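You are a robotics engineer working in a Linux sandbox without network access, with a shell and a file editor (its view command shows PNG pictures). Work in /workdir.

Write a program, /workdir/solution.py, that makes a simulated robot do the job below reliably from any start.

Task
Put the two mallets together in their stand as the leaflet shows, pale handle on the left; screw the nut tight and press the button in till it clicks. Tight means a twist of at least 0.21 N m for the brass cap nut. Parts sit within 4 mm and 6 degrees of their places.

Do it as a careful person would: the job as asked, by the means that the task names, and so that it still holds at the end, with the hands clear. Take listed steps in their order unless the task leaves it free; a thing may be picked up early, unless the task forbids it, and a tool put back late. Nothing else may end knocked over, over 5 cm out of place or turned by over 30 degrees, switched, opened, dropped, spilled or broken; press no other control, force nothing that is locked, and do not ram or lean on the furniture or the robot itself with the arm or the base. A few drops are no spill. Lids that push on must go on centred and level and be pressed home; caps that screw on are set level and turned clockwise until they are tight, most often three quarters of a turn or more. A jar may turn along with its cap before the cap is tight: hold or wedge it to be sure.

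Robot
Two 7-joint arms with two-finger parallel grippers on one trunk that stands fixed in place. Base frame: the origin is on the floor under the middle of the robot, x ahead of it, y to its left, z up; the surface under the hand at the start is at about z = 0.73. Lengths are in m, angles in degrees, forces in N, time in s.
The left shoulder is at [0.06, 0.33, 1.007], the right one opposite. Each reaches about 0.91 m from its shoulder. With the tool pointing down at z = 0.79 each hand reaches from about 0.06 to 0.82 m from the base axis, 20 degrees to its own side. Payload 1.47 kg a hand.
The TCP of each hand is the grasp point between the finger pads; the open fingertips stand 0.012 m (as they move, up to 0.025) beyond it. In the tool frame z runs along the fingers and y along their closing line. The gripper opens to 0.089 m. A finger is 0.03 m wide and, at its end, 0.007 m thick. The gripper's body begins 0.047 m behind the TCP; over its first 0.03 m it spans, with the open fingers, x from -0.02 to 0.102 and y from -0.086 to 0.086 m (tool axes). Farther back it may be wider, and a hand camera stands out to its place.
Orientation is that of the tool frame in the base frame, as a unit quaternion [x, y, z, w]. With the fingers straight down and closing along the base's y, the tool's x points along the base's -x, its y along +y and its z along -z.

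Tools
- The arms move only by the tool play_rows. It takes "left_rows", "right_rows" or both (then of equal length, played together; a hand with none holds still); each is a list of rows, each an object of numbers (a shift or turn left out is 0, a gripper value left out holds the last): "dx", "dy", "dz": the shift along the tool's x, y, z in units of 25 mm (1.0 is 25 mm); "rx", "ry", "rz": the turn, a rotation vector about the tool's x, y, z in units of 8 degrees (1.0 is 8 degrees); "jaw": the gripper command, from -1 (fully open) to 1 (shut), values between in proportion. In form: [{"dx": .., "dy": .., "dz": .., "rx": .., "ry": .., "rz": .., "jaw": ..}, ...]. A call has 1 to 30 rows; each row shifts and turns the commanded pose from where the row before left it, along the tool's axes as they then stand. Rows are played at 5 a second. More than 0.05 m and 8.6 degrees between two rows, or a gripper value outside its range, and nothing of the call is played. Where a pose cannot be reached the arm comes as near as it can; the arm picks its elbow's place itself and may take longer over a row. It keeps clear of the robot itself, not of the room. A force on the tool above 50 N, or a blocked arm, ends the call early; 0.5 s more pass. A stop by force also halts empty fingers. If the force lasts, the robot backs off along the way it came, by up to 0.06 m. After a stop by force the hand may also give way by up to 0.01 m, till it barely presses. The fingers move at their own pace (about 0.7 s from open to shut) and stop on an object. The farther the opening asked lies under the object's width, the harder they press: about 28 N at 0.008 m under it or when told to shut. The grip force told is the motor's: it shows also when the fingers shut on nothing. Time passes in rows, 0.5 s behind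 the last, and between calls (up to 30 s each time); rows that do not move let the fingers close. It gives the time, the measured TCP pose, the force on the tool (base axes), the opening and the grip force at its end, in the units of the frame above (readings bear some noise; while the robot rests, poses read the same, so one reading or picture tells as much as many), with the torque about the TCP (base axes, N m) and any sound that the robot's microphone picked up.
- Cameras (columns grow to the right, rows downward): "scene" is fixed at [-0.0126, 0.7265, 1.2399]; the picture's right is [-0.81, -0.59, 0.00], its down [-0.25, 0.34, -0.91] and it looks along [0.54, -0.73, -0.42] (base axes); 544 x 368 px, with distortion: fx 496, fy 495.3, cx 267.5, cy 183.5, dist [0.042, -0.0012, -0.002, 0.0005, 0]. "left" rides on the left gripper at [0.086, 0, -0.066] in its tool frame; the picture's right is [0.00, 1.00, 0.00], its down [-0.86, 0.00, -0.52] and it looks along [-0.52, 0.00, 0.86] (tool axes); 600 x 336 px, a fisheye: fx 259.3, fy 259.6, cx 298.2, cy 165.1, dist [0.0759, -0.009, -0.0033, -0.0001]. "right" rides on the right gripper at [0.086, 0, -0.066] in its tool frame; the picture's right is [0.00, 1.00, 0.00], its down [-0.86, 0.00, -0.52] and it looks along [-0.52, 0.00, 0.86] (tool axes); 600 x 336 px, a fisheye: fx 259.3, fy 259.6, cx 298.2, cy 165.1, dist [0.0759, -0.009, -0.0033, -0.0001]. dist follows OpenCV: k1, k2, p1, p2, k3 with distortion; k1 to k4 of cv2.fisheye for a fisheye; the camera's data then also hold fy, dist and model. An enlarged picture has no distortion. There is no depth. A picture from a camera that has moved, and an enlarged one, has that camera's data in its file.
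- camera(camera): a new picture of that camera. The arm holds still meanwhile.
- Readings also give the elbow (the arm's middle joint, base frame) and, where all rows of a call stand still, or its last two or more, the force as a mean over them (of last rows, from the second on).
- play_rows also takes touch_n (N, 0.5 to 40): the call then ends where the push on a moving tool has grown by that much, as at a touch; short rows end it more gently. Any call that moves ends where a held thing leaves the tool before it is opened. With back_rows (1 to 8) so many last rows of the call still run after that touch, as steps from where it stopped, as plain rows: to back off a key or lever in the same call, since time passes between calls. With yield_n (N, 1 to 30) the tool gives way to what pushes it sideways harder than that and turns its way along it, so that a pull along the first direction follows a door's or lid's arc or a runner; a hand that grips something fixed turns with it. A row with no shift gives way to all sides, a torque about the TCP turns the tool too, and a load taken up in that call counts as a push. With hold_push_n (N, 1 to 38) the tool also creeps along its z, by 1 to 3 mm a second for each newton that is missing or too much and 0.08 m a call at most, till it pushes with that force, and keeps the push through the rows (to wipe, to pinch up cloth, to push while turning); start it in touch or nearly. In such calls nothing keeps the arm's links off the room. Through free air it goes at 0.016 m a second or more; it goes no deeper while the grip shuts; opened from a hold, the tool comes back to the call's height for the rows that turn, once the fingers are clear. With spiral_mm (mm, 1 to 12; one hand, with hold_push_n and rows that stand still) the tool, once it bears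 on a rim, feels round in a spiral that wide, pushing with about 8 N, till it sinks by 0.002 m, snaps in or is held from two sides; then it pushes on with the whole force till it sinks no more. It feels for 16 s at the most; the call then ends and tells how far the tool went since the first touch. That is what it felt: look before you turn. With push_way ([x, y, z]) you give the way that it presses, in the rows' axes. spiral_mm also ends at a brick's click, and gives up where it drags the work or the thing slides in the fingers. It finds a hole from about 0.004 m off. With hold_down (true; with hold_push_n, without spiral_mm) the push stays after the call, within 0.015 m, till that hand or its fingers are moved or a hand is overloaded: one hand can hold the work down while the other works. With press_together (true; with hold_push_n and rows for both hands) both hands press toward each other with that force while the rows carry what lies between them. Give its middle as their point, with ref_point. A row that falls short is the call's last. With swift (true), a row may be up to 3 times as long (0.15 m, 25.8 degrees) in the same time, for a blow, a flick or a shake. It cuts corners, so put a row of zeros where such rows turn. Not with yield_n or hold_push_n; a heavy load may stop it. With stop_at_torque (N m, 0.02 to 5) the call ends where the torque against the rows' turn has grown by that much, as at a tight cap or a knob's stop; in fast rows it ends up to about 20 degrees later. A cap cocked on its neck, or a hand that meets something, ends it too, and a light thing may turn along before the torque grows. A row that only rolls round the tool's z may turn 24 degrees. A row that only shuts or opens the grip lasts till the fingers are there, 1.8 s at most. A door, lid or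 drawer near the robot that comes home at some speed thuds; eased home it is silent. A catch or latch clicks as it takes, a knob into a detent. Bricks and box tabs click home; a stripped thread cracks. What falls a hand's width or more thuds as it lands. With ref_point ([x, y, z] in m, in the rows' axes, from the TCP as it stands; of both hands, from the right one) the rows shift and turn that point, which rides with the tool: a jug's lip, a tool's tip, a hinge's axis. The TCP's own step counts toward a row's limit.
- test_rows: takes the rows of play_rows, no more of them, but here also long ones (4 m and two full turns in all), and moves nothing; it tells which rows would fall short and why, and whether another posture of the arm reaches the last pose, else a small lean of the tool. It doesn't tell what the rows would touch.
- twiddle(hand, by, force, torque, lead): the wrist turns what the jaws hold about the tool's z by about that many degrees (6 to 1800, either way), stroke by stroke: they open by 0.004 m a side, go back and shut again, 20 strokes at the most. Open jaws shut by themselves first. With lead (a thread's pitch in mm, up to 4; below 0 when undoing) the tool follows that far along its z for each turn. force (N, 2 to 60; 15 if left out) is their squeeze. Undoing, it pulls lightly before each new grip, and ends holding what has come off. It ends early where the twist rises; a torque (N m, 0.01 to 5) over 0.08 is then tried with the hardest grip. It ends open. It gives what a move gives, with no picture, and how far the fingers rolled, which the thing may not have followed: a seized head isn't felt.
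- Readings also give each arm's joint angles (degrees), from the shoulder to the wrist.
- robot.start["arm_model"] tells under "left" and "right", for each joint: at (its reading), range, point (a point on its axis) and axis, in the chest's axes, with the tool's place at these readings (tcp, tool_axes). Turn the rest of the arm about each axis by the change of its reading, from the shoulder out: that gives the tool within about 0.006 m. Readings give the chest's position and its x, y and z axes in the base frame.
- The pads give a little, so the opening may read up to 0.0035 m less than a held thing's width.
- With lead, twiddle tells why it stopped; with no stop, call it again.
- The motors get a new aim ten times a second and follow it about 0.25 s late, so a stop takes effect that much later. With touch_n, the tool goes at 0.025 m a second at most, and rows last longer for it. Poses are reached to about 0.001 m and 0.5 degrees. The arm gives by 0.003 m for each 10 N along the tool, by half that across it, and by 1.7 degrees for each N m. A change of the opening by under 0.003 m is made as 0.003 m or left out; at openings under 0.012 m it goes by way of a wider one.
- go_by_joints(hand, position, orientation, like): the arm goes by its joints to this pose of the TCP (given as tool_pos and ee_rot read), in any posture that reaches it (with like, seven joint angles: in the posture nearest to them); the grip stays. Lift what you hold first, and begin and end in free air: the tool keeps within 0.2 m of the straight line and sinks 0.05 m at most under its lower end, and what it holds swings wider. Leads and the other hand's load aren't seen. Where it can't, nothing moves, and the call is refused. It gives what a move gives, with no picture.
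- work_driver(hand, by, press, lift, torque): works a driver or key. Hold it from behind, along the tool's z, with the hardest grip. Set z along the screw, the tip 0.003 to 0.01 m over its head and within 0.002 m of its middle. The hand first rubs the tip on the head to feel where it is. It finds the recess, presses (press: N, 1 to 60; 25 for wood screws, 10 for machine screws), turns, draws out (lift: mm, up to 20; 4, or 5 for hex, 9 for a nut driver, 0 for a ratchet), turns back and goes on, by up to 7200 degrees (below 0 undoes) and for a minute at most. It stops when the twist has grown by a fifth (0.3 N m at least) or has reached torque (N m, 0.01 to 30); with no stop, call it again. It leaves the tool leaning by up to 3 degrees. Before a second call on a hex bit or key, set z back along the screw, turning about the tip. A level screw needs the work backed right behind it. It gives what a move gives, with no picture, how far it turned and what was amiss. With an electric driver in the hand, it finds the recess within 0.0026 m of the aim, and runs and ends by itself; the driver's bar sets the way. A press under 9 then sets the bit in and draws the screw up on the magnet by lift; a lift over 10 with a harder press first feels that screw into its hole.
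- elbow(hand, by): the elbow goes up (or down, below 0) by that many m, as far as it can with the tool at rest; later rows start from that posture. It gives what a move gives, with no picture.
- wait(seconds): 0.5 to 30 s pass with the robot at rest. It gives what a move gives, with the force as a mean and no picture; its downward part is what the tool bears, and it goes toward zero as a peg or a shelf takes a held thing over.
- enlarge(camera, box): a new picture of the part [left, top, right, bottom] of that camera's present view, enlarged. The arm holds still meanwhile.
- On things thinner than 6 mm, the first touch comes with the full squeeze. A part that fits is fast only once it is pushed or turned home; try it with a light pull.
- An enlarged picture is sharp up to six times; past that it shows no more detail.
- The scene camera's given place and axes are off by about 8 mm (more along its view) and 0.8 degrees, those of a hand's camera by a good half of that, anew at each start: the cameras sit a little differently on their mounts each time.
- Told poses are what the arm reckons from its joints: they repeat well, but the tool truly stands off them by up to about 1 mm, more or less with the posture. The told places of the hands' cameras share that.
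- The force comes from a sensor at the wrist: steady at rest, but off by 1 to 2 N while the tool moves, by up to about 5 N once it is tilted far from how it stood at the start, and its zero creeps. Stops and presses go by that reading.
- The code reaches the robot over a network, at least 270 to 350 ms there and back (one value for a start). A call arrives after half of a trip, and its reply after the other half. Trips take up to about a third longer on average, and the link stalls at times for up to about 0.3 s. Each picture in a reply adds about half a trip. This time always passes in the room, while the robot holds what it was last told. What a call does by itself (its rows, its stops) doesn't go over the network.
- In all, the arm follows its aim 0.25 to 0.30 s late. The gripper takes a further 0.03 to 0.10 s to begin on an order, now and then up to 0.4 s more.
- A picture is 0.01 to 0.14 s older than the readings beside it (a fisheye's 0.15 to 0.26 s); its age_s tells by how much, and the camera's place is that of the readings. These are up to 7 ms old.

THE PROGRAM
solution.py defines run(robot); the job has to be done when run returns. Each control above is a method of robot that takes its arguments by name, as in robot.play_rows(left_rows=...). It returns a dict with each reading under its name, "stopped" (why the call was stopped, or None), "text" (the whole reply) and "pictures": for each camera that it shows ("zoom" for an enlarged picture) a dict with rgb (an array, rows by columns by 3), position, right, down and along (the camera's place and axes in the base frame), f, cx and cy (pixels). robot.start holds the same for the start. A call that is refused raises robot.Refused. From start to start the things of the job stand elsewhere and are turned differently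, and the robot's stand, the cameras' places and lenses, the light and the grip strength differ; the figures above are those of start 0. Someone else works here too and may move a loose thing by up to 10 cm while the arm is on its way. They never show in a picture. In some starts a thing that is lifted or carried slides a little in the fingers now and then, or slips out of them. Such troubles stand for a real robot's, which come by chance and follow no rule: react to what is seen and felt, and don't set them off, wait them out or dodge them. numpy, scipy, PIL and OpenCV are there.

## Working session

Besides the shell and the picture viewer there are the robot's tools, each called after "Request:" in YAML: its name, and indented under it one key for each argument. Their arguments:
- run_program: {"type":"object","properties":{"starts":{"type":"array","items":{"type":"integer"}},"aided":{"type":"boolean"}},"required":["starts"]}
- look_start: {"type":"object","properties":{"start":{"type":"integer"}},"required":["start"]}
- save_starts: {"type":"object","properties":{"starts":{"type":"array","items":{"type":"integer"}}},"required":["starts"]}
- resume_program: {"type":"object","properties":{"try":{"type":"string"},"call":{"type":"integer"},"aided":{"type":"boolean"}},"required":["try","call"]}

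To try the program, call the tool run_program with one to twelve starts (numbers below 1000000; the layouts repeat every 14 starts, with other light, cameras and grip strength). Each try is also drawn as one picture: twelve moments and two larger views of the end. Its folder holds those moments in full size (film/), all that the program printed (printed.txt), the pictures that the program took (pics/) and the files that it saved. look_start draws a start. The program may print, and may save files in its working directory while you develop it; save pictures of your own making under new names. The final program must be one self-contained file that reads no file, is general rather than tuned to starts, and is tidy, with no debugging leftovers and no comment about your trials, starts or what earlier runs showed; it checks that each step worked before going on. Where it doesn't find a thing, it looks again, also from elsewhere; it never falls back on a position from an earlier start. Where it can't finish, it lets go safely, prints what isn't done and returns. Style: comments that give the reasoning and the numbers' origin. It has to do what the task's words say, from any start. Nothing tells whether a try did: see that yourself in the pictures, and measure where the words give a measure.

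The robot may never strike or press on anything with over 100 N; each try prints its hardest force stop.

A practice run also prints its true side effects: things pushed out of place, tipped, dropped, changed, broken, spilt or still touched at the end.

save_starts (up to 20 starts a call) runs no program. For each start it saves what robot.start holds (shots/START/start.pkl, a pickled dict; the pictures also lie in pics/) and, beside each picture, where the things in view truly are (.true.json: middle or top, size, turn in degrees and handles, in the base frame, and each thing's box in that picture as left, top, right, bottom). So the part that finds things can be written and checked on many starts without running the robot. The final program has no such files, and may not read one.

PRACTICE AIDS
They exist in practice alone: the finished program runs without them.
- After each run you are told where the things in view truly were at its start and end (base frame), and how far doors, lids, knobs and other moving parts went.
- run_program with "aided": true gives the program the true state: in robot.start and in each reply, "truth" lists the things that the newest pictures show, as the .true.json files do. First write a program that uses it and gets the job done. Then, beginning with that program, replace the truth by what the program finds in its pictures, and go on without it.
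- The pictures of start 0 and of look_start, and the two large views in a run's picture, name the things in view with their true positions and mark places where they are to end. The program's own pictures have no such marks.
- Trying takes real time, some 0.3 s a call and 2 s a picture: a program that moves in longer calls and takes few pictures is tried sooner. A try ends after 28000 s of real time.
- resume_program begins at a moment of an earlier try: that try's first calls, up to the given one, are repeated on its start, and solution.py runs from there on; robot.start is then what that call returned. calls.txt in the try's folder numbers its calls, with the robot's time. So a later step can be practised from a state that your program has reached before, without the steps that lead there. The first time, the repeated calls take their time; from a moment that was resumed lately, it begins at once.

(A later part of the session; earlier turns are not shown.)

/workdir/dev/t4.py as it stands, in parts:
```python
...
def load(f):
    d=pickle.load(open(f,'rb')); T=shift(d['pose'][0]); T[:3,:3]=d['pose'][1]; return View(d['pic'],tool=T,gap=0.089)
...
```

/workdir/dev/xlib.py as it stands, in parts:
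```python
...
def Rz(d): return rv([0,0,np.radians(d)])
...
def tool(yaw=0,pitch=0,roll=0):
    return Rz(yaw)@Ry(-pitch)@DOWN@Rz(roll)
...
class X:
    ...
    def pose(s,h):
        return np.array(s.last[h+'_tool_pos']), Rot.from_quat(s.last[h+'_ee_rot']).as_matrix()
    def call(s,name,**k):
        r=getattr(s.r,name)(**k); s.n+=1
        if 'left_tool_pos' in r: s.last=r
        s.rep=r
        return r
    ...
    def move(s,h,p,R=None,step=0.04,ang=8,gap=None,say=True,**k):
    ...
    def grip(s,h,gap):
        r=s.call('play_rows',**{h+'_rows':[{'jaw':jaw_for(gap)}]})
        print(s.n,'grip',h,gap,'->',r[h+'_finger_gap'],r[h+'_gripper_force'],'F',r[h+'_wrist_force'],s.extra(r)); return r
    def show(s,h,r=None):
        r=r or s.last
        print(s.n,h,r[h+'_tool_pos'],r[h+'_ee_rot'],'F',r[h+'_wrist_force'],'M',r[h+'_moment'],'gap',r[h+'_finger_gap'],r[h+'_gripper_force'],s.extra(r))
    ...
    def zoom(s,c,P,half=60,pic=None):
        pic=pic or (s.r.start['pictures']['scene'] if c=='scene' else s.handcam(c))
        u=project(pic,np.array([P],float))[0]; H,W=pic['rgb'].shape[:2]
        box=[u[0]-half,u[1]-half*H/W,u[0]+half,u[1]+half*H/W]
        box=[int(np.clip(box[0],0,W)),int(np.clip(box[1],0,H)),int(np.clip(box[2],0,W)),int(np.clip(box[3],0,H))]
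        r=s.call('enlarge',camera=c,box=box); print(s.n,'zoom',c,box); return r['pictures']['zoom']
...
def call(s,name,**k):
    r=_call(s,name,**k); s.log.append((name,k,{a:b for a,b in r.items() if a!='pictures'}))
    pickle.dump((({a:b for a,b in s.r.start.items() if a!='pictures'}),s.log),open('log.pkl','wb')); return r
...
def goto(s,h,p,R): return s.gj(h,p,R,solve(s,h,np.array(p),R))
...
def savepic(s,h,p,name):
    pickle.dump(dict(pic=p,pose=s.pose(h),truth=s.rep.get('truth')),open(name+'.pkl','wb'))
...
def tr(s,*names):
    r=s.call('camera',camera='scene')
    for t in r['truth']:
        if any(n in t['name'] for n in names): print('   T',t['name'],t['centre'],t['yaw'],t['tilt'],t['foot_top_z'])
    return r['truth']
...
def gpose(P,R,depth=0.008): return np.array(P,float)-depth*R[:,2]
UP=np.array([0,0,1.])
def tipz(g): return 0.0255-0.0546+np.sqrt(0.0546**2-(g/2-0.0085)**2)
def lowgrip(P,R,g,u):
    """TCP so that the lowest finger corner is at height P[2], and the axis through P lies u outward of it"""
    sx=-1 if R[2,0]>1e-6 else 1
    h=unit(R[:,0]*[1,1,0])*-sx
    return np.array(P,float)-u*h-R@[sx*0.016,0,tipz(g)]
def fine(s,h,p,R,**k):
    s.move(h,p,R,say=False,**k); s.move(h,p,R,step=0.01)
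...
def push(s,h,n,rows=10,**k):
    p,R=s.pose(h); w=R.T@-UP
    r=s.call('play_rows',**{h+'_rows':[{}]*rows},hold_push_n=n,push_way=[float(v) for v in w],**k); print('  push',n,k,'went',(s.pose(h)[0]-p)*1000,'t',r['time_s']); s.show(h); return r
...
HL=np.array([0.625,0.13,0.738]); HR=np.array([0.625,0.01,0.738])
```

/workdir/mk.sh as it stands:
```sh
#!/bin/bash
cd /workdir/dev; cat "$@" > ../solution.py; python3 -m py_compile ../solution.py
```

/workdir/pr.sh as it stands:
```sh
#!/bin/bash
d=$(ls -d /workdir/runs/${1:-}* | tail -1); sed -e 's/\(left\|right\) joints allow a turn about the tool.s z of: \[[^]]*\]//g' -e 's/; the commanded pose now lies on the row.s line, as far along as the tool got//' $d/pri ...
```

```bash
cd /workdir; ./pr.sh 010 | cut -c1-220 | head -24; ./pr.sh 008 | cut -c1-220 | tail -14; ls runs/010_start0/pics runs/010_start0/film; ls runs/008_start0/pics | tail -8
```

```text
1 move right [0.6119 0.1161 1.1234] err [-0.2  0.3  0.4] 0.14 F [0.7, 0.4, 0.3] M [-0.08, 0.13, -0.01] gap 0.0701 
2 move right [ 0.5119 -0.0839  1.1234] err [-0.1 -0.2 -0.1] 0.40 F [0.9, -0.3, 1.0] M [-0.02, 0.19, 0.07] gap 0.0701 
   T dark tapered head [0.146, 0.487, 0.026] 80.0 86 [-0.012, 0.063]
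4 gj right [ 0.5293 -0.26    0.9767] err [0.     1.1    0.6307] 0.17 dt 2.8 [18.9, 0.7, -10.4, 114.4, 0.2, 65.0, -11.6] [  8.   1.   0. 115.  -0.  65. -12.] 
5 grip right 0.042 -> 0.042 0.1 F [0.1, 0.7, 0.3] 
7 move right [ 0.5293 -0.26    0.7767] err [-0.1     0.      0.8307] 0.19 F [0.1, 0.8, 0.5] M [-0.11, 0.03, 0.0] gap 0.042 
8 grip right 0 -> 0.03 27.6 F [1.0, 1.8, 2.8] 
9 move right [ 0.5296 -0.2596  0.8373] err [-0.8  0.  -0.8] 0.12 F [-0.3, 0.8, -0.5] M [-0.12, -0.02, 0.01] gap 0.03 
10 move right [0.46   0.03   0.8373] err [2.3 0.1 0.7] 0.34 F [0.6, 0.5, -0.2] M [-0.07, 0.09, 0.01] gap 0.03 
12 move right [0.46   0.03   0.7623] err [-0.3  0.2 -0.2] 0.30 F [0.0, 1.0, -0.5] M [-0.15, 0.02, 0.01] gap 0.03 
13 move right [0.46   0.03   0.7533] err [0. 0. 4.] 0.30 F [0.1, 0.7, 0.8] M [-0.11, 0.02, 0.01] gap 0.03  | stopped in row 3 (right hand): the force on the tool changed by as much as was asked
14 grip right 0.045 -> 0.0451 0.2 F [0.1, 0.7, 0.7] 
15 move right [0.46   0.03   0.9073] err [-0.1 -0.5  0. ] 0.22 F [0.2, 0.7, 0.2] M [-0.12, 0.05, 0.0] gap 0.0451 
   T dark tapered head [0.146, 0.487, 0.026] 80.0 86 [-0.012, 0.063]
   T brass cap nut [0.46, 0.029, 0.738] -84.0 0 [0.73, 0.746]
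17 gj right [ 0.35 -0.3   1.05] err [ 0.  -0.2  0. ] 0.33 dt 3.0 [4.5, -55.7, 2.1, 151.7, -0.1, 64.2, 5.8] [  5. -56.   2. 152.  -0.  64.   6.] 
18 grip right 0.06 -> 0.06 0.1 F [0.2, 0.5, 1.1] 
19 gj left [0.46   0.029  1.0582] err [ 0.      0.7    -0.1693] 0.13 dt 3.0 [31.9, 4.1, 5.1, 97.2, -0.3, 78.8, 7.1] [37.  4. -0. 97.  0. 79.  7.] 
20 grip left 0.042 -> 0.0425 0.0 F [-0.4, 0.1, 0.3] 
22 move left [0.46   0.029  0.7582] err [-1.      0.2    -0.0693] 0.21 F [0.2, 0.3, 0.2] M [-0.05, 0.03, 0.0] gap 0.0425 
23 grip left 0 -> 0.0295 28.1 F [0.3, 0.6, 0.5] 
24 move left [0.4599 0.0296 1.05  ] err [-0.2  1.4  0. ] 0.36 F [0.0, 0.0, -0.7] M [-0.01, 0.0, 0.0] gap 0.0295 
   T dark tapered head [0.146, 0.487, 0.026] 80.0 86 [-0.012, 0.063]
   T brass cap nut [0.461, 0.031, 1.03] -85.0 1 [1.022, 1.038]
66 grip right 0 -> 0.054 27.8 F [0.2, -0.2, 0.6] 
67 move right [ 0.5063 -0.0133  1.0366] err [-0.2  0.1  0. ] 0.22 F [0.8, -0.1, -0.3] M [-0.04, 0.17, 0.03] gap 0.054 
   T dark tapered head [0.51, -0.012, 1.017] -11.0 0 [0.98, 1.055]
70 move right [0.6218 0.1275 1.0326] err [ 0.2  0.  -0.2] 0.37 F [0.5, 0.2, -0.3] M [-0.07, 0.15, 0.01] gap 0.054 
   T dark tapered head [0.626, 0.128, 1.013] -11.0 0 [0.976, 1.051]
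72 zoom right [147, 179, 447, 336]
73 move right [0.6218 0.1275 0.9226] err [0.3 1.2 5.8] 0.42 F [0.1, 0.0, 1.3] M [-0.02, 0.08, 0.02] gap 0.054  | stopped in row 22 (right hand): the force on the tool changed by as much as was asked
   T pale studded handle [0.625, 0.13, 0.847] -115.0 0 [0.738, 0.956]
   T dark tapered head [0.625, 0.129, 0.91] -11.0 0 [0.872, 0.947]
75 grip right 0.07 -> 0.0701 0.1 F [1.0, 0.0, 0.7] 
76 move right [0.6218 0.1273 1.0187] err [-0.1  0.1 -0.3] 0.31 F [0.6, 0.0, 0.6] M [-0.05, 0.14, 0.01] gap 0.0701 
   T pale studded handle [0.625, 0.13, 0.847] -115.0 0 [0.738, 0.956]
   T dark tapered head [0.625, 0.13, 0.909] -11.0 0 [0.872, 0.947]
78 zoom right [218, 170, 378, 260]
runs/010_start0/film:
00_165s.png
01_170s.png
02_179s.png
03_191s.png
04_202s.png
05_208s.png
06_212s.png
07_215s.png
08_279s.png
09_339s.png
10_340s.png
11_341s.png

runs/010_start0/pics:
129_zoom.json
129_zoom.png
132_scene.json
132_scene.png
147_scene.json
147_scene.png
157_scene.json
157_scene.png
161_scene.json
161_scene.png
163_scene.json
163_scene.png
164_zoom.json
164_zoom.png
167_scene.json
167_scene.png
170_scene.json
170_scene.png
171_zoom.json
171_zoom.png
116_zoom.json
116_zoom.png
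118_scene.json
118_scene.png
121_scene.json
121_scene.png
122_zoom.json
122_zoom.png
```

View /workdir/runs/010_start0/film.png

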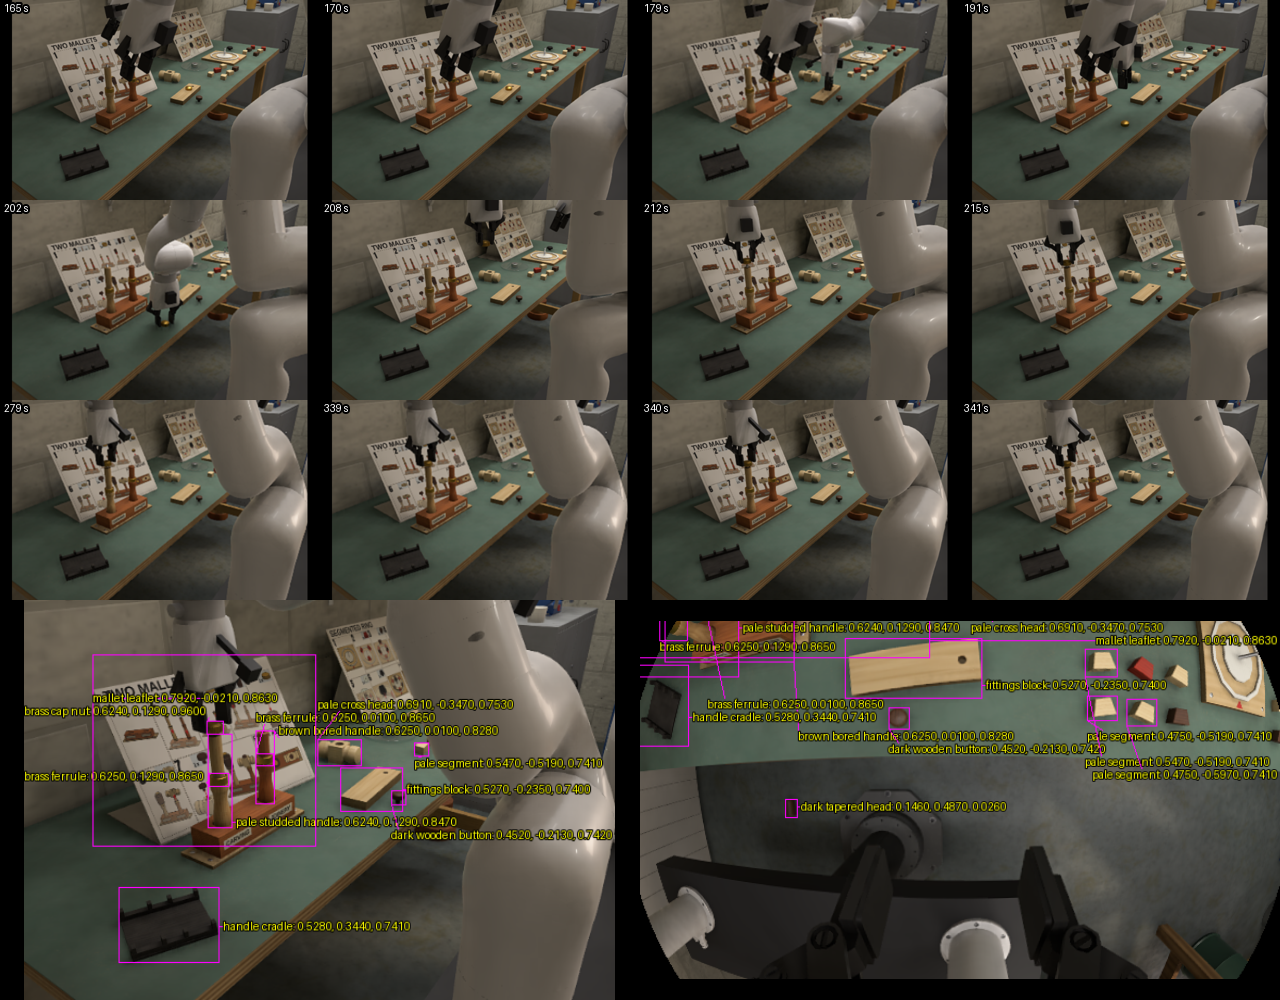

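```bash
cd /workdir; cat dev/e5.py; python3 - <<'EOF'
import json
for t in json.load(open('/workdir/shots/0/pics/000_scene.true.json')): print(t)
EOF
```

```text
def run(robot):
    x=X(robot)
    d=Rz(-26)@[1,0,0]
    x.goto('right',[0.35,-0.3,1.05],tool(0,20,180))
    for name,butt,H in (('brown',[0.4809,0.4055,0.7575],HR),('pale stud',[0.4501,0.3431,0.7575],HL)):
        R=tool(-26,-15,180); G=np.array(butt)+0.145*d; p=gpose(G,R)
        x.goto('left',p+0.12*UP,R); x.grip('left',0.05)
        x.move('left',p,R,step=0.02)
        x.grip('left',0.0)
        x.move('left',p+0.2*UP,R,step=0.03)
        R2=tool(-20 if H is HL else -25,75,180); p2=gpose(H+0.145*UP,R2)
        x.goto('left',p2+0.14*UP,R2)
        x.fine('left',p2+0.058*UP+[0.002,0,0],R2); x.tr(name)
        if H is HR: x.push('left',8,rows=25,yield_n=2)
        else: x.push('left',10,rows=5,spiral_mm=4)
        x.tr(name)
        x.grip('left',0.05)
        p3,_=x.pose('left'); x.move('left',p3-0.06*R2[:,2],R2,step=0.02); x.tr(name)
        x.move('left',p3-0.06*R2[:,2]+0.12*UP,R2)
    x.goto('left',[0.35,0.3,1.05],tool(0,20,180))
    for F,H,top,th in (([0.5199,-0.1632],HL,0.956,30),([0.5247,-0.2132],HR,0.918,30)):
        R=tool(20,th,180); p=lowgrip(F+[0.7515],R,0.031,0.004)
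        x.goto('right',p+0.12*UP,R); x.grip('right',0.042)
        x.move('right',p,R,step=0.02); x.move('right',p,R)
        x.grip('right',0.0); p,_=x.pose('right')
        x.move('right',p+0.25*UP,R,step=0.03); x.tr('ferrule'); x.savepic('right',x.zoom('right',F+[1.007],90),'held_f')
        R2=tool(35,th,180); p2=H*[1,1,0]+[0,0,top]+R2@R.T@(p-(F+[0.75]))
        x.goto('right',p2+0.04*UP,R2); x.fine('right',p2+0.008*UP,R2); x.tr('ferrule'); x.zoom('scene',H*[1,1,0]+[0,0,top],40)
        x.move('right',p2+(0.858-top-0.004)*UP,R2,step=0.005,touch_n=4); x.tr('ferrule','handle'); x.zoom('scene',H*[1,1,0]+[0,0,0.9],70)
        x.grip('right',0.045); p3,_=x.pose('right');  x.move('right',p3+0.13*UP,R2,step=0.02); x.tr('ferrule','handle')
time_s
things
```

```bash
cd /workdir; cat > dev/e9.py <<'EOF'
def one(x,name): return [t for t in x.tr(name) if name in t['name']][0]
def run(robot):
    x=X(robot)
    d=Rz(-26)@[1,0,0]
    x.goto('right',[0.35,-0.3,1.05],tool(0,20,180))
    for name,butt,H in (('brown',[0.4809,0.4055,0.7575],HR),('pale stud',[0.4501,0.3431,0.7575],HL)):
        R=tool(-26,-15,180); G=np.array(butt)+0.145*d; p=gpose(G,R)
        x.goto('left',p+0.12*UP,R); x.grip('left',0.05)
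        x.move('left',p,R,step=0.02,say=False)
        x.grip('left',0.0)
        x.move('left',p+0.2*UP,R,step=0.03,say=False)
        R2=tool(-20 if H is HL else -25,75,180); p2=gpose(H+0.145*UP,R2)
        x.goto('left',p2+0.14*UP,R2)
        x.fine('left',p2+0.058*UP,R2); t=one(x,name)
        x.push('left',8,rows=25,yield_n=2)
        x.tr(name)
        x.grip('left',0.05)
        p3,_=x.pose('left'); x.move('left',p3-0.06*R2[:,2],R2,step=0.02,say=False); x.tr(name)
        x.move('left',p3-0.06*R2[:,2]+0.12*UP,R2,say=False)
    x.goto('left',[0.35,0.3,1.05],tool(0,20,180))
    for F,H,top,th in (([0.5199,-0.1632],HL,0.956,30),([0.5247,-0.2132],HR,0.918,30)):
        R=tool(20,th,180); p=lowgrip(F+[0.7515],R,0.031,0.004)
        x.goto('right',p+0.12*UP,R); x.grip('right',0.042)
        x.fine('right',p,R,step=0.02)
        x.grip('right',0.0); p,_=x.pose('right')
        x.move('right',p+0.27*UP,R,step=0.03,say=False)
        R2=tool(35,th,180); p2=H*[1,1,0]+[0,0,top]+R2@R.T@(p-(F+[0.75]))
        x.goto('right',p2+0.04*UP,R2); x.fine('right',p2+0.008*UP,R2); x.tr('ferrule')
        x.move('right',p2+(0.858-top-0.004)*UP,R2,step=0.005,touch_n=4)
        x.grip('right',0.045); p3,_=x.pose('right');  x.move('right',p3+0.13*UP,R2,step=0.02,say=False); x.tr('ferrule','stud','bored')
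    F=np.array([0.5095,-0.0108,0.73]); R=tool(35,30,180); p=gpose(F+0.05*UP,R)
    x.goto('right',p+0.15*UP,R); x.grip('right',0.075); x.fine('right',p,R,step=0.02); x.grip('right',0); p,_=x.pose('right')
    x.move('right',p+0.25*UP,R,step=0.03); p2=HL*[1,1,0]+[0,0,0.956]+p-F
    x.fine('right',p2+0.02*UP,R); t=one(x,'tapered'); e=(HL-t['centre'])*[1,1,0]; p2=p2+e
    x.fine('right',p2+0.005*UP,R); x.tr('tapered')
    x.move('right',p2-0.09*UP,R,step=0.005,touch_n=5); t=one(x,'tapered')
    if t['centre'][2]>0.915: x.push('right',8,rows=25,yield_n=2); x.tr('tapered')
    x.grip('right',0.07); p3,_=x.pose('right');  x.move('right',p3+0.13*UP,R,step=0.02); x.tr('tapered','stud'); x.move('right',p3+0.13*UP+[-0.1,-0.2,0],R)
    F=[0.5293,-0.260]; R=tool(20,0,180); p=np.array(F+[0.7515+tipz(0.029)])
    x.goto('right',p+0.2*UP,R); x.grip('right',0.042); x.fine('right',p,R,step=0.03); x.grip('right',0); p,_=x.pose('right')
    x.move('right',p+0.06*UP,R); q=np.array([0.46,0.03,p[2]-0.02])
    x.move('right',q+0.08*UP,R); x.fine('right',q+0.005*UP,R); x.move('right',q-0.004*UP,R,touch_n=3,step=0.003); x.grip('right',0.045); x.move('right',q+0.15*UP,R)
    N=one(x,'nut')['centre']
    x.goto('right',[0.35,-0.3,1.05],tool(0,20,180)); x.grip('right',0.06)
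    R=tool(-30,0,180); p=np.array(N[:2]+[0.733+tipz(0.029)])
    x.goto('left',p+0.3*UP,R); x.grip('left',0.042); x.fine('left',p,R,step=0.03); x.grip('left',0); p,_=x.pose('left')
    x.move('left',[p[0],p[1],1.05],R); x.move('left',[0.5,0.25,1.05],R); x.tr('nut')
    R2=tool(25,77,180); g=gpose(HL+0.09*UP,R2,0.01)
    x.goto('right',g-0.13*R2[:,2]+0.1*UP,R2); x.move('right',g-0.06*R2[:,2],R2); x.fine('right',g,R2,step=0.015); x.grip('right',0); x.tr('stud')
    t=np.array([0.625,0.13,0.956+0.005+p[2]-0.73])
    x.move('left',t+0.03*UP,R); x.fine('left',t,R); x.tr('nut','stud')
    x.move('left',t-0.015*UP,R,step=0.002,touch_n=3); x.tr('nut','stud'); x.zoom('scene',t-0.04*UP,45)
    for i in range(4):
        r=x.call('twiddle',hand='left',by=900,force=15,torque=0.3,lead=1.25); x.show('left'); x.show('right'); print(r['time_s'],r['stopped'],r['left_joint angles']); x.tr('nut','stud','tapered')
        if 'rolled: 900' not in r['text']: break
    x.zoom('scene',t-0.04*UP,45)
EOF
./mk.sh xlib.py e9.py
```

```text
(no output)
```

Request:
run_program:
  starts: [0]
  aided: true

```text
start 0: the program ran to its end; ended at 357 s after 121 calls; force stops 0; side effects: carver handle is still touched; carver nut is still touched; picture: runs/011_start0/film.png
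truly, at the start (base frame, m): pale studded handle middle [0.548, 0.295, 0.758], turned -116.0 degrees; brass ferrule middle [0.52, -0.163, 0.757], turned -85.0 degrees; dark tapered head middle [0.509, -0.011, 0.767], turned -11.0 degrees; brown bored handle middle [0.562, 0.366, 0.758], turned -116.0 degrees; brass ferrule middle [0.525, -0.213, 0.757], turned -85.0 degrees; pale cross head middle [0.691, -0.347, 0.753], turned -173.0 degrees; brass cap nut middle [0.529, -0.26, 0.758], turned -85.0 degrees; dark wooden button middle [0.452, -0.213, 0.742], turned 68.0 degrees; fittings block middle [0.527, -0.235, 0.74], turned -85.0 degrees; handle cradle middle [0.528, 0.344, 0.741], turned -116.0 degrees; mallet leaflet middle [0.792, -0.021, 0.863], turned -96.0 degrees
truly, at the end (base frame, m): pale studded handle middle [0.626, 0.129, 0.848], turned -109.0 degrees; brass ferrule middle [0.626, 0.129, 0.866], turned -68.0 degrees; dark tapered head middle [0.627, 0.129, 0.911], turned -10.0 degrees; brown bored handle middle [0.625, 0.01, 0.828], turned -115.0 degrees; brass ferrule middle [0.626, 0.01, 0.865], turned -69.0 degrees; pale cross head middle [0.691, -0.347, 0.753], turned -173.0 degrees; brass cap nut middle [0.627, 0.129, 0.958], turned 107.0 degrees; dark wooden button middle [0.452, -0.213, 0.742], turned 68.0 degrees; mallet leaflet middle [0.792, -0.021, 0.863], turned -96.0 degrees; handle cradle middle [0.528, 0.344, 0.741], turned -116.0 degrees; fittings block middle [0.527, -0.235, 0.74], turned -85.0 degrees
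out the tool's z of: [170.0, -200.0]
   T pale studded handle [0.626, 0.129, 0.847] -110.0 1 [0.738, 0.957]
   T brass cap nut [0.624, 0.131, 0.969] -85.0 1 [0.961, 0.977]
112 move left [0.625  0.13   0.9754] err [ 0.1 -0.7  9.9] 0.47 F [-0.3, 0.7, 1.0] M [-0.08, -0.02, 0.01] gap 0.0295 left joints allow a turn about the tool's z of: [170.0, -200.0] | stopped in row 6 (left hand): the force on the tool changed by as much as was asked; the commanded pose now lies on the row's line, as far along as the tool got
   T pale studded handle [0.626, 0.129, 0.847] -110.0 1 [0.738, 0.957]
   T brass cap nut [0.625, 0.13, 0.964] -85.0 0 [0.956, 0.972]
114 zoom scene [132, 99, 222, 160]
115 left [0.6262, 0.1296, 0.9859] [0.965, -0.264, 0.002, 0.0] F [-0.1, 0.7, 0.5] M [-0.09, -0.02, 0.0] gap 0.0444 0.1 fingers rolled: 900.0 | strokes: 7
115 right [0.6164, 0.1264, 0.8297] [0.763, 0.171, 0.609, -0.138] F [0.3, 1.3, 1.9] M [-0.05, 0.43, 0.13] gap 0.0281 27.8 fingers rolled: 900.0 | strokes: 7
272.9 None [16.2, 25.4, 4.4, 80.2, -2.1, 74.3, -9.9]
   T pale studded handle [0.626, 0.129, 0.848] -110.0 1 [0.739, 0.957]
   T dark tapered head [0.627, 0.129, 0.91] -10.0 1 [0.873, 0.948]
   T brass cap nut [0.627, 0.129, 0.961] 90.0 1 [0.953, 0.97]
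117 left [0.6267, 0.1289, 0.9844] [0.964, -0.265, 0.003, 0.0] F [0.1, 0.3, 0.1] M [-0.04, 0.03, 0.0] gap 0.0444 0.1 fingers rolled: 900.0 | strokes: 7
117 right [0.6163, 0.1264, 0.8298] [0.763, 0.171, 0.608, -0.138] F [0.1, 1.2, 1.9] M [-0.06, 0.44, 0.18] gap 0.0276 27.4 fingers rolled: 900.0 | strokes: 7
335.4 None [14.0, 25.5, 7.4, 80.4, -3.3, 73.9, -9.2]
   T pale studded handle [0.626, 0.129, 0.849] -110.0 1 [0.739, 0.958]
   T dark tapered head [0.627, 0.129, 0.911] -10.0 1 [0.873, 0.949]
   T brass cap nut [0.627, 0.129, 0.959] -90.0 1 [0.951, 0.967]
119 left [0.6271, 0.1283, 0.99] [0.995, -0.096, 0.001, -0.004] F [-0.2, 0.7, 3.3] M [-0.05, -0.03, 0.0] gap 0.0 22.2 fingers rolled: 160.0 | strokes: 2 | stopped: the grip shut on nothing
119 right [0.6162, 0.1263, 0.8292] [0.763, 0.171, 0.608, -0.138] F [-0.3, 0.9, 1.8] M [-0.04, 0.47, 0.15] gap 0.0271 27.2 fingers rolled: 160.0 | strokes: 2 | stopped: the grip shut on nothing
356.3 the grip shut on nothing [16.2, 25.8, 4.8, 78.8, -2.6, 75.4, 10.2]
   T pale studded handle [0.626, 0.129, 0.848] -109.0 1 [0.739, 0.958]
   T dark tapered head [0.627, 0.129, 0.911] -10.0 1 [0.873, 0.948]
   T brass cap nut [0.627, 0.129, 0.958] 107.0 1 [0.95, 0.966]
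121 zoom scene [132, 99, 222, 160]
```

```bash
cd /workdir; ./pr.sh 011 | cut -c1-200 | grep -v "^   T\|grip" | head -60 | tail -42; cat > dev/e10.py <<'EOF'
def one(x,name): return [t for t in x.tr(name) if name in t['name']][0]
def run(robot):
    x=X(robot); robot.start['pictures']=pickle.load(open('/workdir/shots/0/start.pkl','rb'))['pictures']
    x.last=x.call('wait',seconds=0.5)
    R=tool(-30,0,180); t=np.array([0.626,0.129,0.9765]); x.tr('nut','stud','tapered')
    for i in range(4):
        x.move('left',t,R,step=0.005)
        r=x.call('twiddle',hand='left',by=540,force=15,torque=0.3,lead=1.25); x.show('left'); x.show('right'); print(r['time_s'],r['stopped'],r['left_joint angles']); x.tr('nut','stud','tapered')
        if 'rolled: 540' not in r['text']: break
    x.zoom('scene',t-0.04*UP,45)
    # own measure of the twist
    x.move('left',t,R,step=0.005); x.grip('left',0); x.show('left'); x.show('right')
    for k in range(8):
        r=x.call('play_rows',left_rows=[dict(rz=0.4),{},{}]); x.show('left'); print('     R',r['right_moment'],r['right_finger_gap'])
        if abs(r['left_moment'][2])>0.45: break
    x.tr('nut','stud','tapered')
    x.grip('left',0.05); p,R=x.pose('left'); x.move('left',p+0.1*UP,R); x.grip('right',0.06); x.tr('nut','stud','tapered')
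    p,R=x.pose('right'); x.move('right',p-0.08*R[:,2],R); x.move('right',p-0.13*R[:,2]+0.12*UP,R)
    x.goto('left',[0.35,0.3,1.05],tool(0,20,180))
    x.goto('right',[0.4,-0.3,1.05],tool(0,20,180)); x.tr('nut','stud','tapered','bored')
    F=np.array([0.691,-0.347,0.73]); R=tool(7,15,180); p=gpose(F+0.023*UP,R,0.006)
    x.goto('right',p+0.15*UP,R); x.grip('right',0.065); x.fine('right',p,R,step=0.02); x.grip('right',0); p,_=x.pose('right')
    x.move('right',p+0.27*UP,R,step=0.03); R2=Rz(83)@R; p2=HR*[1,1,0]+[0,0,0.918]+R2@R.T@(p-F)
    x.goto('right',p2+0.07*UP,R2)
    x.fine('right',p2+0.015*UP,R2); t=one(x,'cross'); e=(HR-t['centre'])*[1,1,0]; p2=p2+e
    x.fine('right',p2+0.005*UP,R2); x.tr('cross'); x.savepic('right',x.zoom('right',p2+0.02*UP,150),'held_c')
    x.move('right',p2-0.055*UP,R2,step=0.005,touch_n=5); t=one(x,'cross')
    if t['centre'][2]>0.9: x.push('right',8,rows=25,yield_n=2); x.tr('cross')
    x.grip('right',0.065); p3,_=x.pose('right');  x.move('right',p3+0.1*UP,R2,step=0.02); x.tr('cross','bored'); x.savepic('right',x.zoom('right',HR+0.18*UP,100),'top_c')
    x.move('right',p3+0.13*UP+[-0.1,-0.15,0],R2)
    F=np.array([0.452,-0.213,0.73]); R=tool(95,0,180); R=tool(5,0,180); p=F+(0.014+tipz(0.027))*UP
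    x.goto('right',p+0.2*UP,R); x.grip('right',0.042); x.fine('right',p,R,step=0.03); x.grip('right',0); p,_=x.pose('right')
    x.move('right',p+0.27*UP,R,step=0.03); R2=tool(45,0,180); p2=HR*[1,1,0]+[0,0,0.918]+R2@R.T@(p-F)
    x.goto('right',p2+0.07*UP,R2)
    x.fine('right',p2+0.01*UP,R2); t=one(x,'button'); e=(HR-t['centre'])*[1,1,0]; p2=p2+e
    x.fine('right',p2+0.004*UP,R2); x.tr('button'); x.savepic('right',x.zoom('right',p2-0.02*UP,100),'held_b')
    x.move('right',p2-0.015*UP,R2,step=0.003,touch_n=4); x.tr('button','bored')
    x.grip('right',0.04); p3,_=x.pose('right');  x.move('right',p3+0.04*UP,R2,step=0.02); x.tr('button','bored'); x.zoom('scene',HR+0.17*UP,45)
    x.grip('right',0.0); x.move('right',p3-0.005*UP,R2,step=0.004,touch_n=3)
    for n in (8,15,22,30,38):
        r=x.push('right',n,rows=10); x.tr('button','bored')
        if 'click' in r['text']: break
    p3,_=x.pose('right');  x.move('right',p3+0.1*UP,R2,step=0.02); x.zoom('scene',HR+0.17*UP,45); x.tr('button','bored','cross')
EOF
./mk.sh xlib.py e10.py
```

```text
39 gj right [0.6227 0.128  1.0268] err [ 0.2715 -0.0455  0.2   ] 0.21 dt 2.1 [40.3, 28.8, -0.9, 79.9, -2.7, 41.3, 6.3] [41. 29. -2. 80. -2. 42.  6.] 
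41 move right [0.6227 0.128  0.9948] err [-0.0285 -0.7455 -1.    ] 0.69 F [0.3, -0.2, 0.3] M [-0.02, 0.11, 0.03] gap 0.0319 
43 move right [0.6227 0.128  0.8848] err [ 0.2715  1.2545 16.    ] 0.54 F [0.3, -0.4, 1.2] M [-0.01, 0.11, 0.04] gap 0.0319  | stopped in row 21 (right hand): the force on the tool changed by as much 
47 gj right [ 0.5222 -0.2141  0.9012] err [ 0.1074 -0.5874  0.1066] 0.30 dt 3.1 [19.6, -6.4, -4.4, 149.1, 15.5, 7.5, -19.8] [ 20.  -6.  -5. 149.  14.   8. -19.] 
50 move right [ 0.5222 -0.2141  0.7812] err [-0.4926  0.3126 -0.2934] 0.31 F [0.4, -0.1, 1.0] M [-0.03, 0.13, 0.02] gap 0.042 
53 gj right [0.6223 0.0082 0.9886] err [-0.8644  0.7683  0.2   ] 0.23 dt 1.8 [28.0, 16.4, 3.0, 104.5, 2.5, 29.2, -6.1] [ 29.  16.   2. 104.   3.  29.  -7.] 
55 move right [0.6223 0.0082 0.9566] err [ 0.2356 -0.0317  0.3   ] 0.47 F [0.7, -0.2, 0.4] M [-0.02, 0.17, 0.03] gap 0.0319 
57 move right [0.6223 0.0082 0.8846] err [0.2356 0.9683 3.6   ] 0.30 F [0.3, -0.3, 1.2] M [0.01, 0.1, 0.03] gap 0.0319  | stopped in row 15 (right hand): the force on the tool changed by as much as wa
61 gj right [ 0.5062 -0.0131  0.9369] err [-1.0234  0.1943  0.4718] 0.18 dt 2.5 [30.1, 1.4, 5.3, 133.3, -1.7, 15.3, 1.9] [ 35.   1.  -0. 133.  -1.  15.   1.] 
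64 move right [ 0.5062 -0.0131  0.7869] err [-0.4234 -0.0057  0.1718] 0.11 F [0.6, -0.5, 0.8] M [0.0, 0.14, 0.07] gap 0.0749 
66 move right [ 0.5061 -0.0132  1.0372] err [-0.5 -0.1 -0.8] 0.17 F [0.1, -0.3, -0.4] M [0.0, 0.08, 0.02] gap 0.054 
68 move right [0.6216 0.1276 1.0332] err [ 0.   0.1 -0.1] 0.33 F [0.6, -0.3, -0.4] M [-0.01, 0.14, 0.04] gap 0.054 
71 move right [0.6216 0.1286 1.0182] err [ 0.1 -0.2  0.6] 0.27 F [0.6, -0.3, -0.6] M [0.01, 0.12, 0.03] gap 0.054 
73 move right [0.6216 0.1286 0.9232] err [0.9 0.4 5.5] 0.54 F [0.1, -0.2, 1.1] M [-0.04, 0.08, 0.02] gap 0.054  | stopped in row 20 (right hand): the force on the tool changed by as much as was asked
76 move right [0.6218 0.128  1.0585] err [ 0.6  0.1 -0.5] 0.61 F [0.9, 0.2, 0.1] M [-0.04, 0.16, 0.03] gap 0.0701 
78 move right [ 0.5218 -0.072   1.0585] err [-1.2 -0.2 -0.8] 0.15 F [0.2, -0.3, 0.4] M [0.0, 0.1, 0.03] gap 0.0701 
79 gj right [ 0.5293 -0.26    0.9767] err [ 0.      1.     -0.2693] 0.17 dt 2.4 [18.2, 0.6, -9.6, 114.7, 0.1, 64.6, -11.4] [  8.   1.   0. 115.  -0.  65. -12.] 
82 move right [ 0.5293 -0.26    0.7767] err [-0.3     0.8     0.4307] 0.12 F [-0.1, 0.8, 0.0] M [-0.11, 0.0, 0.02] gap 0.042 
84 move right [ 0.529  -0.2592  0.8371] err [ 0.3 -0.7  0. ] 0.12 F [0.3, 0.5, -0.9] M [-0.08, 0.06, 0.01] gap 0.03 
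85 move right [0.46   0.03   0.8371] err [0.5 0.3 0. ] 0.14 F [0.7, 0.5, -0.4] M [-0.07, 0.11, 0.01] gap 0.03 
87 move right [0.46   0.03   0.7621] err [ 0.7 -0.2  0.7] 0.04 F [0.1, 0.7, -0.7] M [-0.11, 0.03, 0.01] gap 0.03 
88 move right [0.46   0.03   0.7531] err [0.8 0.  4.1] 0.04 F [0.2, 1.0, 0.6] M [-0.13, 0.0, 0.02] gap 0.03  | stopped in row 4 (right hand): the force on the tool changed by as much as was asked
90 move right [0.46   0.03   0.9071] err [ 0.3 -1.2  0.7] 0.14 F [-0.1, 0.9, -0.2] M [-0.14, 0.0, 0.01] gap 0.0451 
92 gj right [ 0.35 -0.3   1.05] err [ 0.  -0.5  0.1] 0.23 dt 3.2 [4.5, -55.8, 2.2, 151.8, -0.3, 64.1, 6.4] [  5. -56.   2. 152.  -0.  64.   6.] 
94 gj left [0.462  0.029  1.0582] err [ 0.1    -0.3    -0.0693] 0.17 dt 2.4 [32.2, 4.6, 4.9, 96.4, -0.4, 79.1, 7.0] [37.  4. -0. 97.  0. 79.  7.] 
97 move left [0.462  0.029  0.7582] err [ 0.8    -0.1     1.6307] 0.46 F [0.3, -0.1, 0.3] M [0.01, 0.02, 0.0] gap 0.0425 
99 move left [0.4624 0.0288 1.05  ] err [-0.4  0.1 -1.8] 0.12 F [-0.3, 0.0, -0.6] M [-0.01, -0.04, 0.0] gap 0.0295 
100 move left [0.5  0.25 1.05] err [0.6 0.3 0.3] 0.47 F [-0.1, 0.1, -0.7] M [-0.02, -0.02, 0.01] gap 0.0295 
102 gj right [0.5014 0.0723 0.9595] err [-0.4689 -0.0499 -0.0931] 0.33 dt 4.5 [30.7, 8.1, 17.8, 131.5, -144.2, 42.3, 154.6] [  35.    8.   13.  131. -144.   42.  155.] 
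103 move right [0.5632 0.1012 0.8437] err [ 0.0155  0.0251 -0.8466] 0.43 F [1.2, -0.6, 2.2] M [-0.14, 0.37, 0.12] gap 0.06 
105 move right [0.6162 0.1259 0.8302] err [ 0.3308 -0.3821  0.3505] 0.48 F [1.1, 0.0, 2.1] M [-0.17, 0.35, 0.06] gap 0.06 
108 move left [0.625  0.13   1.0204] err [0.8 1.4 1.8] 0.26 F [0.1, 0.4, -0.7] M [-0.08, 0.0, 0.0] gap 0.0295 
110 move left [0.625  0.13   0.9904] err [-0.3 -0.6 -0.3] 0.47 F [-0.3, 0.3, -0.2] M [-0.05, -0.05, 0.01] gap 0.0295 
112 move left [0.625  0.13   0.9754] err [ 0.1 -0.7  9.9] 0.47 F [-0.3, 0.7, 1.0] M [-0.08, -0.02, 0.01] gap 0.0295  | stopped in row 6 (left hand): the force on the tool changed by as much as was ask
114 zoom scene [132, 99, 222, 160]
115 left [0.6262, 0.1296, 0.9859] [0.965, -0.264, 0.002, 0.0] F [-0.1, 0.7, 0.5] M [-0.09, -0.02, 0.0] gap 0.0444 0.1 fingers rolled: 900.0 | strokes: 7
115 right [0.6164, 0.1264, 0.8297] [0.763, 0.171, 0.609, -0.138] F [0.3, 1.3, 1.9] M [-0.05, 0.43, 0.13] gap 0.0281 27.8 fingers rolled: 900.0 | strokes: 7
272.9 None [16.2, 25.4, 4.4, 80.2, -2.1, 74.3, -9.9]
117 left [0.6267, 0.1289, 0.9844] [0.964, -0.265, 0.003, 0.0] F [0.1, 0.3, 0.1] M [-0.04, 0.03, 0.0] gap 0.0444 0.1 fingers rolled: 900.0 | strokes: 7
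117 right [0.6163, 0.1264, 0.8298] [0.763, 0.171, 0.608, -0.138] F [0.1, 1.2, 1.9] M [-0.06, 0.44, 0.18] gap 0.0276 27.4 fingers rolled: 900.0 | strokes: 7
335.4 None [14.0, 25.5, 7.4, 80.4, -3.3, 73.9, -9.2]
121 zoom scene [132, 99, 222, 160]
```

Request:
resume_program:
  try: "011_start0"
  call: 118
  aided: true

```text
start 0: the program ran to its end; ended at 520 s after 85 calls; force stops 0; side effects: none; picture: runs/012_start0/film.png
truly, at the start (base frame, m): pale studded handle middle [0.548, 0.295, 0.758], turned -116.0 degrees; brass ferrule middle [0.52, -0.163, 0.757], turned -85.0 degrees; dark tapered head middle [0.509, -0.011, 0.767], turned -11.0 degrees; brown bored handle middle [0.562, 0.366, 0.758], turned -116.0 degrees; brass ferrule middle [0.525, -0.213, 0.757], turned -85.0 degrees; pale cross head middle [0.691, -0.347, 0.753], turned -173.0 degrees; brass cap nut middle [0.529, -0.26, 0.758], turned -85.0 degrees; dark wooden button middle [0.452, -0.213, 0.742], turned 68.0 degrees; fittings block middle [0.527, -0.235, 0.74], turned -85.0 degrees; handle cradle middle [0.528, 0.344, 0.741], turned -116.0 degrees; mallet leaflet middle [0.792, -0.021, 0.863], turned -96.0 degrees
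truly, at the end (base frame, m): pale studded handle middle [0.625, 0.13, 0.847], turned -116.0 degrees; brass ferrule middle [0.625, 0.129, 0.865], turned -74.0 degrees; dark tapered head middle [0.625, 0.13, 0.909], turned -16.0 degrees; brown bored handle middle [0.624, 0.01, 0.828], turned -114.0 degrees; brass ferrule middle [0.624, 0.01, 0.865], turned -67.0 degrees; pale cross head middle [0.624, 0.01, 0.895], turned -90.0 degrees; brass cap nut middle [0.625, 0.13, 0.955], turned -81.0 degrees; dark wooden button middle [0.624, 0.009, 0.918], turned 110.0 degrees; mallet leaflet middle [0.792, -0.021, 0.863], turned -96.0 degrees; handle cradle middle [0.528, 0.344, 0.741], turned -116.0 degrees; fittings block middle [0.527, -0.235, 0.74], turned -85.0 degrees
-0.15, 0.14, 0.01] gap 0.0 right joints allow a turn about the tool's z of: [200.0, -170.0] | stopped in row 11 (right hand): the force on the tool changed by as much as was asked; the commanded pose now lies on the row's line, as far along as the tool got
  push 8 {} went [ 0.3  0.6 -1. ] t 502.6
73 right [0.6268, 0.0121, 0.9588] [0.924, 0.384, 0.004, -0.002] F [0.2, 0.2, 7.5] M [-0.12, 0.13, 0.0] gap 0.0 21.6 right joints allow a turn about the tool's z of: [200.0, -170.0]
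   T brown bored handle [0.626, 0.01, 0.828] -114.0 0 [0.738, 0.918]
   T dark wooden button [0.626, 0.011, 0.923] 110.0 0 [0.91, 0.936]
  push 15 {} went [ 0.7  0.3 -5. ] t 505.9
75 right [0.6275, 0.0124, 0.9538] [0.924, 0.383, 0.007, -0.002] F [-0.5, 0.1, 15.7] M [-0.26, 0.22, 0.01] gap 0.0 22.1 right joints allow a turn about the tool's z of: [200.0, -170.0] | heard: snap
   T brown bored handle [0.626, 0.01, 0.828] -114.0 1 [0.738, 0.919]
   T dark wooden button [0.627, 0.011, 0.918] 110.0 0 [0.905, 0.931]
  push 22 {} went [ 1.2  0.4 -0.1] t 509.3
77 right [0.6287, 0.0128, 0.9537] [0.924, 0.383, 0.01, -0.001] F [-1.6, -0.6, 22.2] M [-0.3, 0.26, 0.0] gap 0.0 22.2 right joints allow a turn about the tool's z of: [200.0, -170.0]
   T brown bored handle [0.627, 0.011, 0.828] -114.0 1 [0.738, 0.919]
   T dark wooden button [0.628, 0.011, 0.918] 110.0 1 [0.905, 0.931]
  push 30 {} went [ 0.8  0.4 -0.1] t 512.7
79 right [0.6295, 0.0132, 0.9536] [0.923, 0.383, 0.013, -0.001] F [-1.7, -1.0, 30.0] M [-0.34, 0.35, 0.01] gap 0.0 22.2 right joints allow a turn about the tool's z of: [200.0, -170.0]
   T brown bored handle [0.627, 0.011, 0.828] -114.0 2 [0.737, 0.919]
   T dark wooden button [0.629, 0.012, 0.918] 110.0 1 [0.905, 0.931]
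  push 38 {} went [0.6 0.4 0. ] t 516.0
81 right [0.6301, 0.0136, 0.9536] [0.923, 0.383, 0.017, -0.002] F [-2.1, -1.1, 38.2] M [-0.4, 0.44, 0.0] gap 0.0 22.6 right joints allow a turn about the tool's z of: [200.0, -170.0]
   T brown bored handle [0.627, 0.011, 0.828] -114.0 2 [0.737, 0.919]
   T dark wooden button [0.63, 0.013, 0.918] 110.0 1 [0.905, 0.931]
83 move right [0.6301 0.0136 1.0536] err [ -2.   -1.4 -32.6] 1.45 F [0.3, 0.9, 1.0] M [-0.11, 0.07, -0.01] gap 0.0 right joints allow a turn about the tool's z of: [0.0, 0.0]
84 zoom scene [177, 104, 267, 165]
   T brown bored handle [0.624, 0.01, 0.828] -114.0 0 [0.738, 0.918]
   T pale cross head [0.624, 0.01, 0.895] -90.0 0 [0.872, 0.918]
   T dark wooden button [0.624, 0.009, 0.918] 110.0 0 [0.905, 0.93]
```

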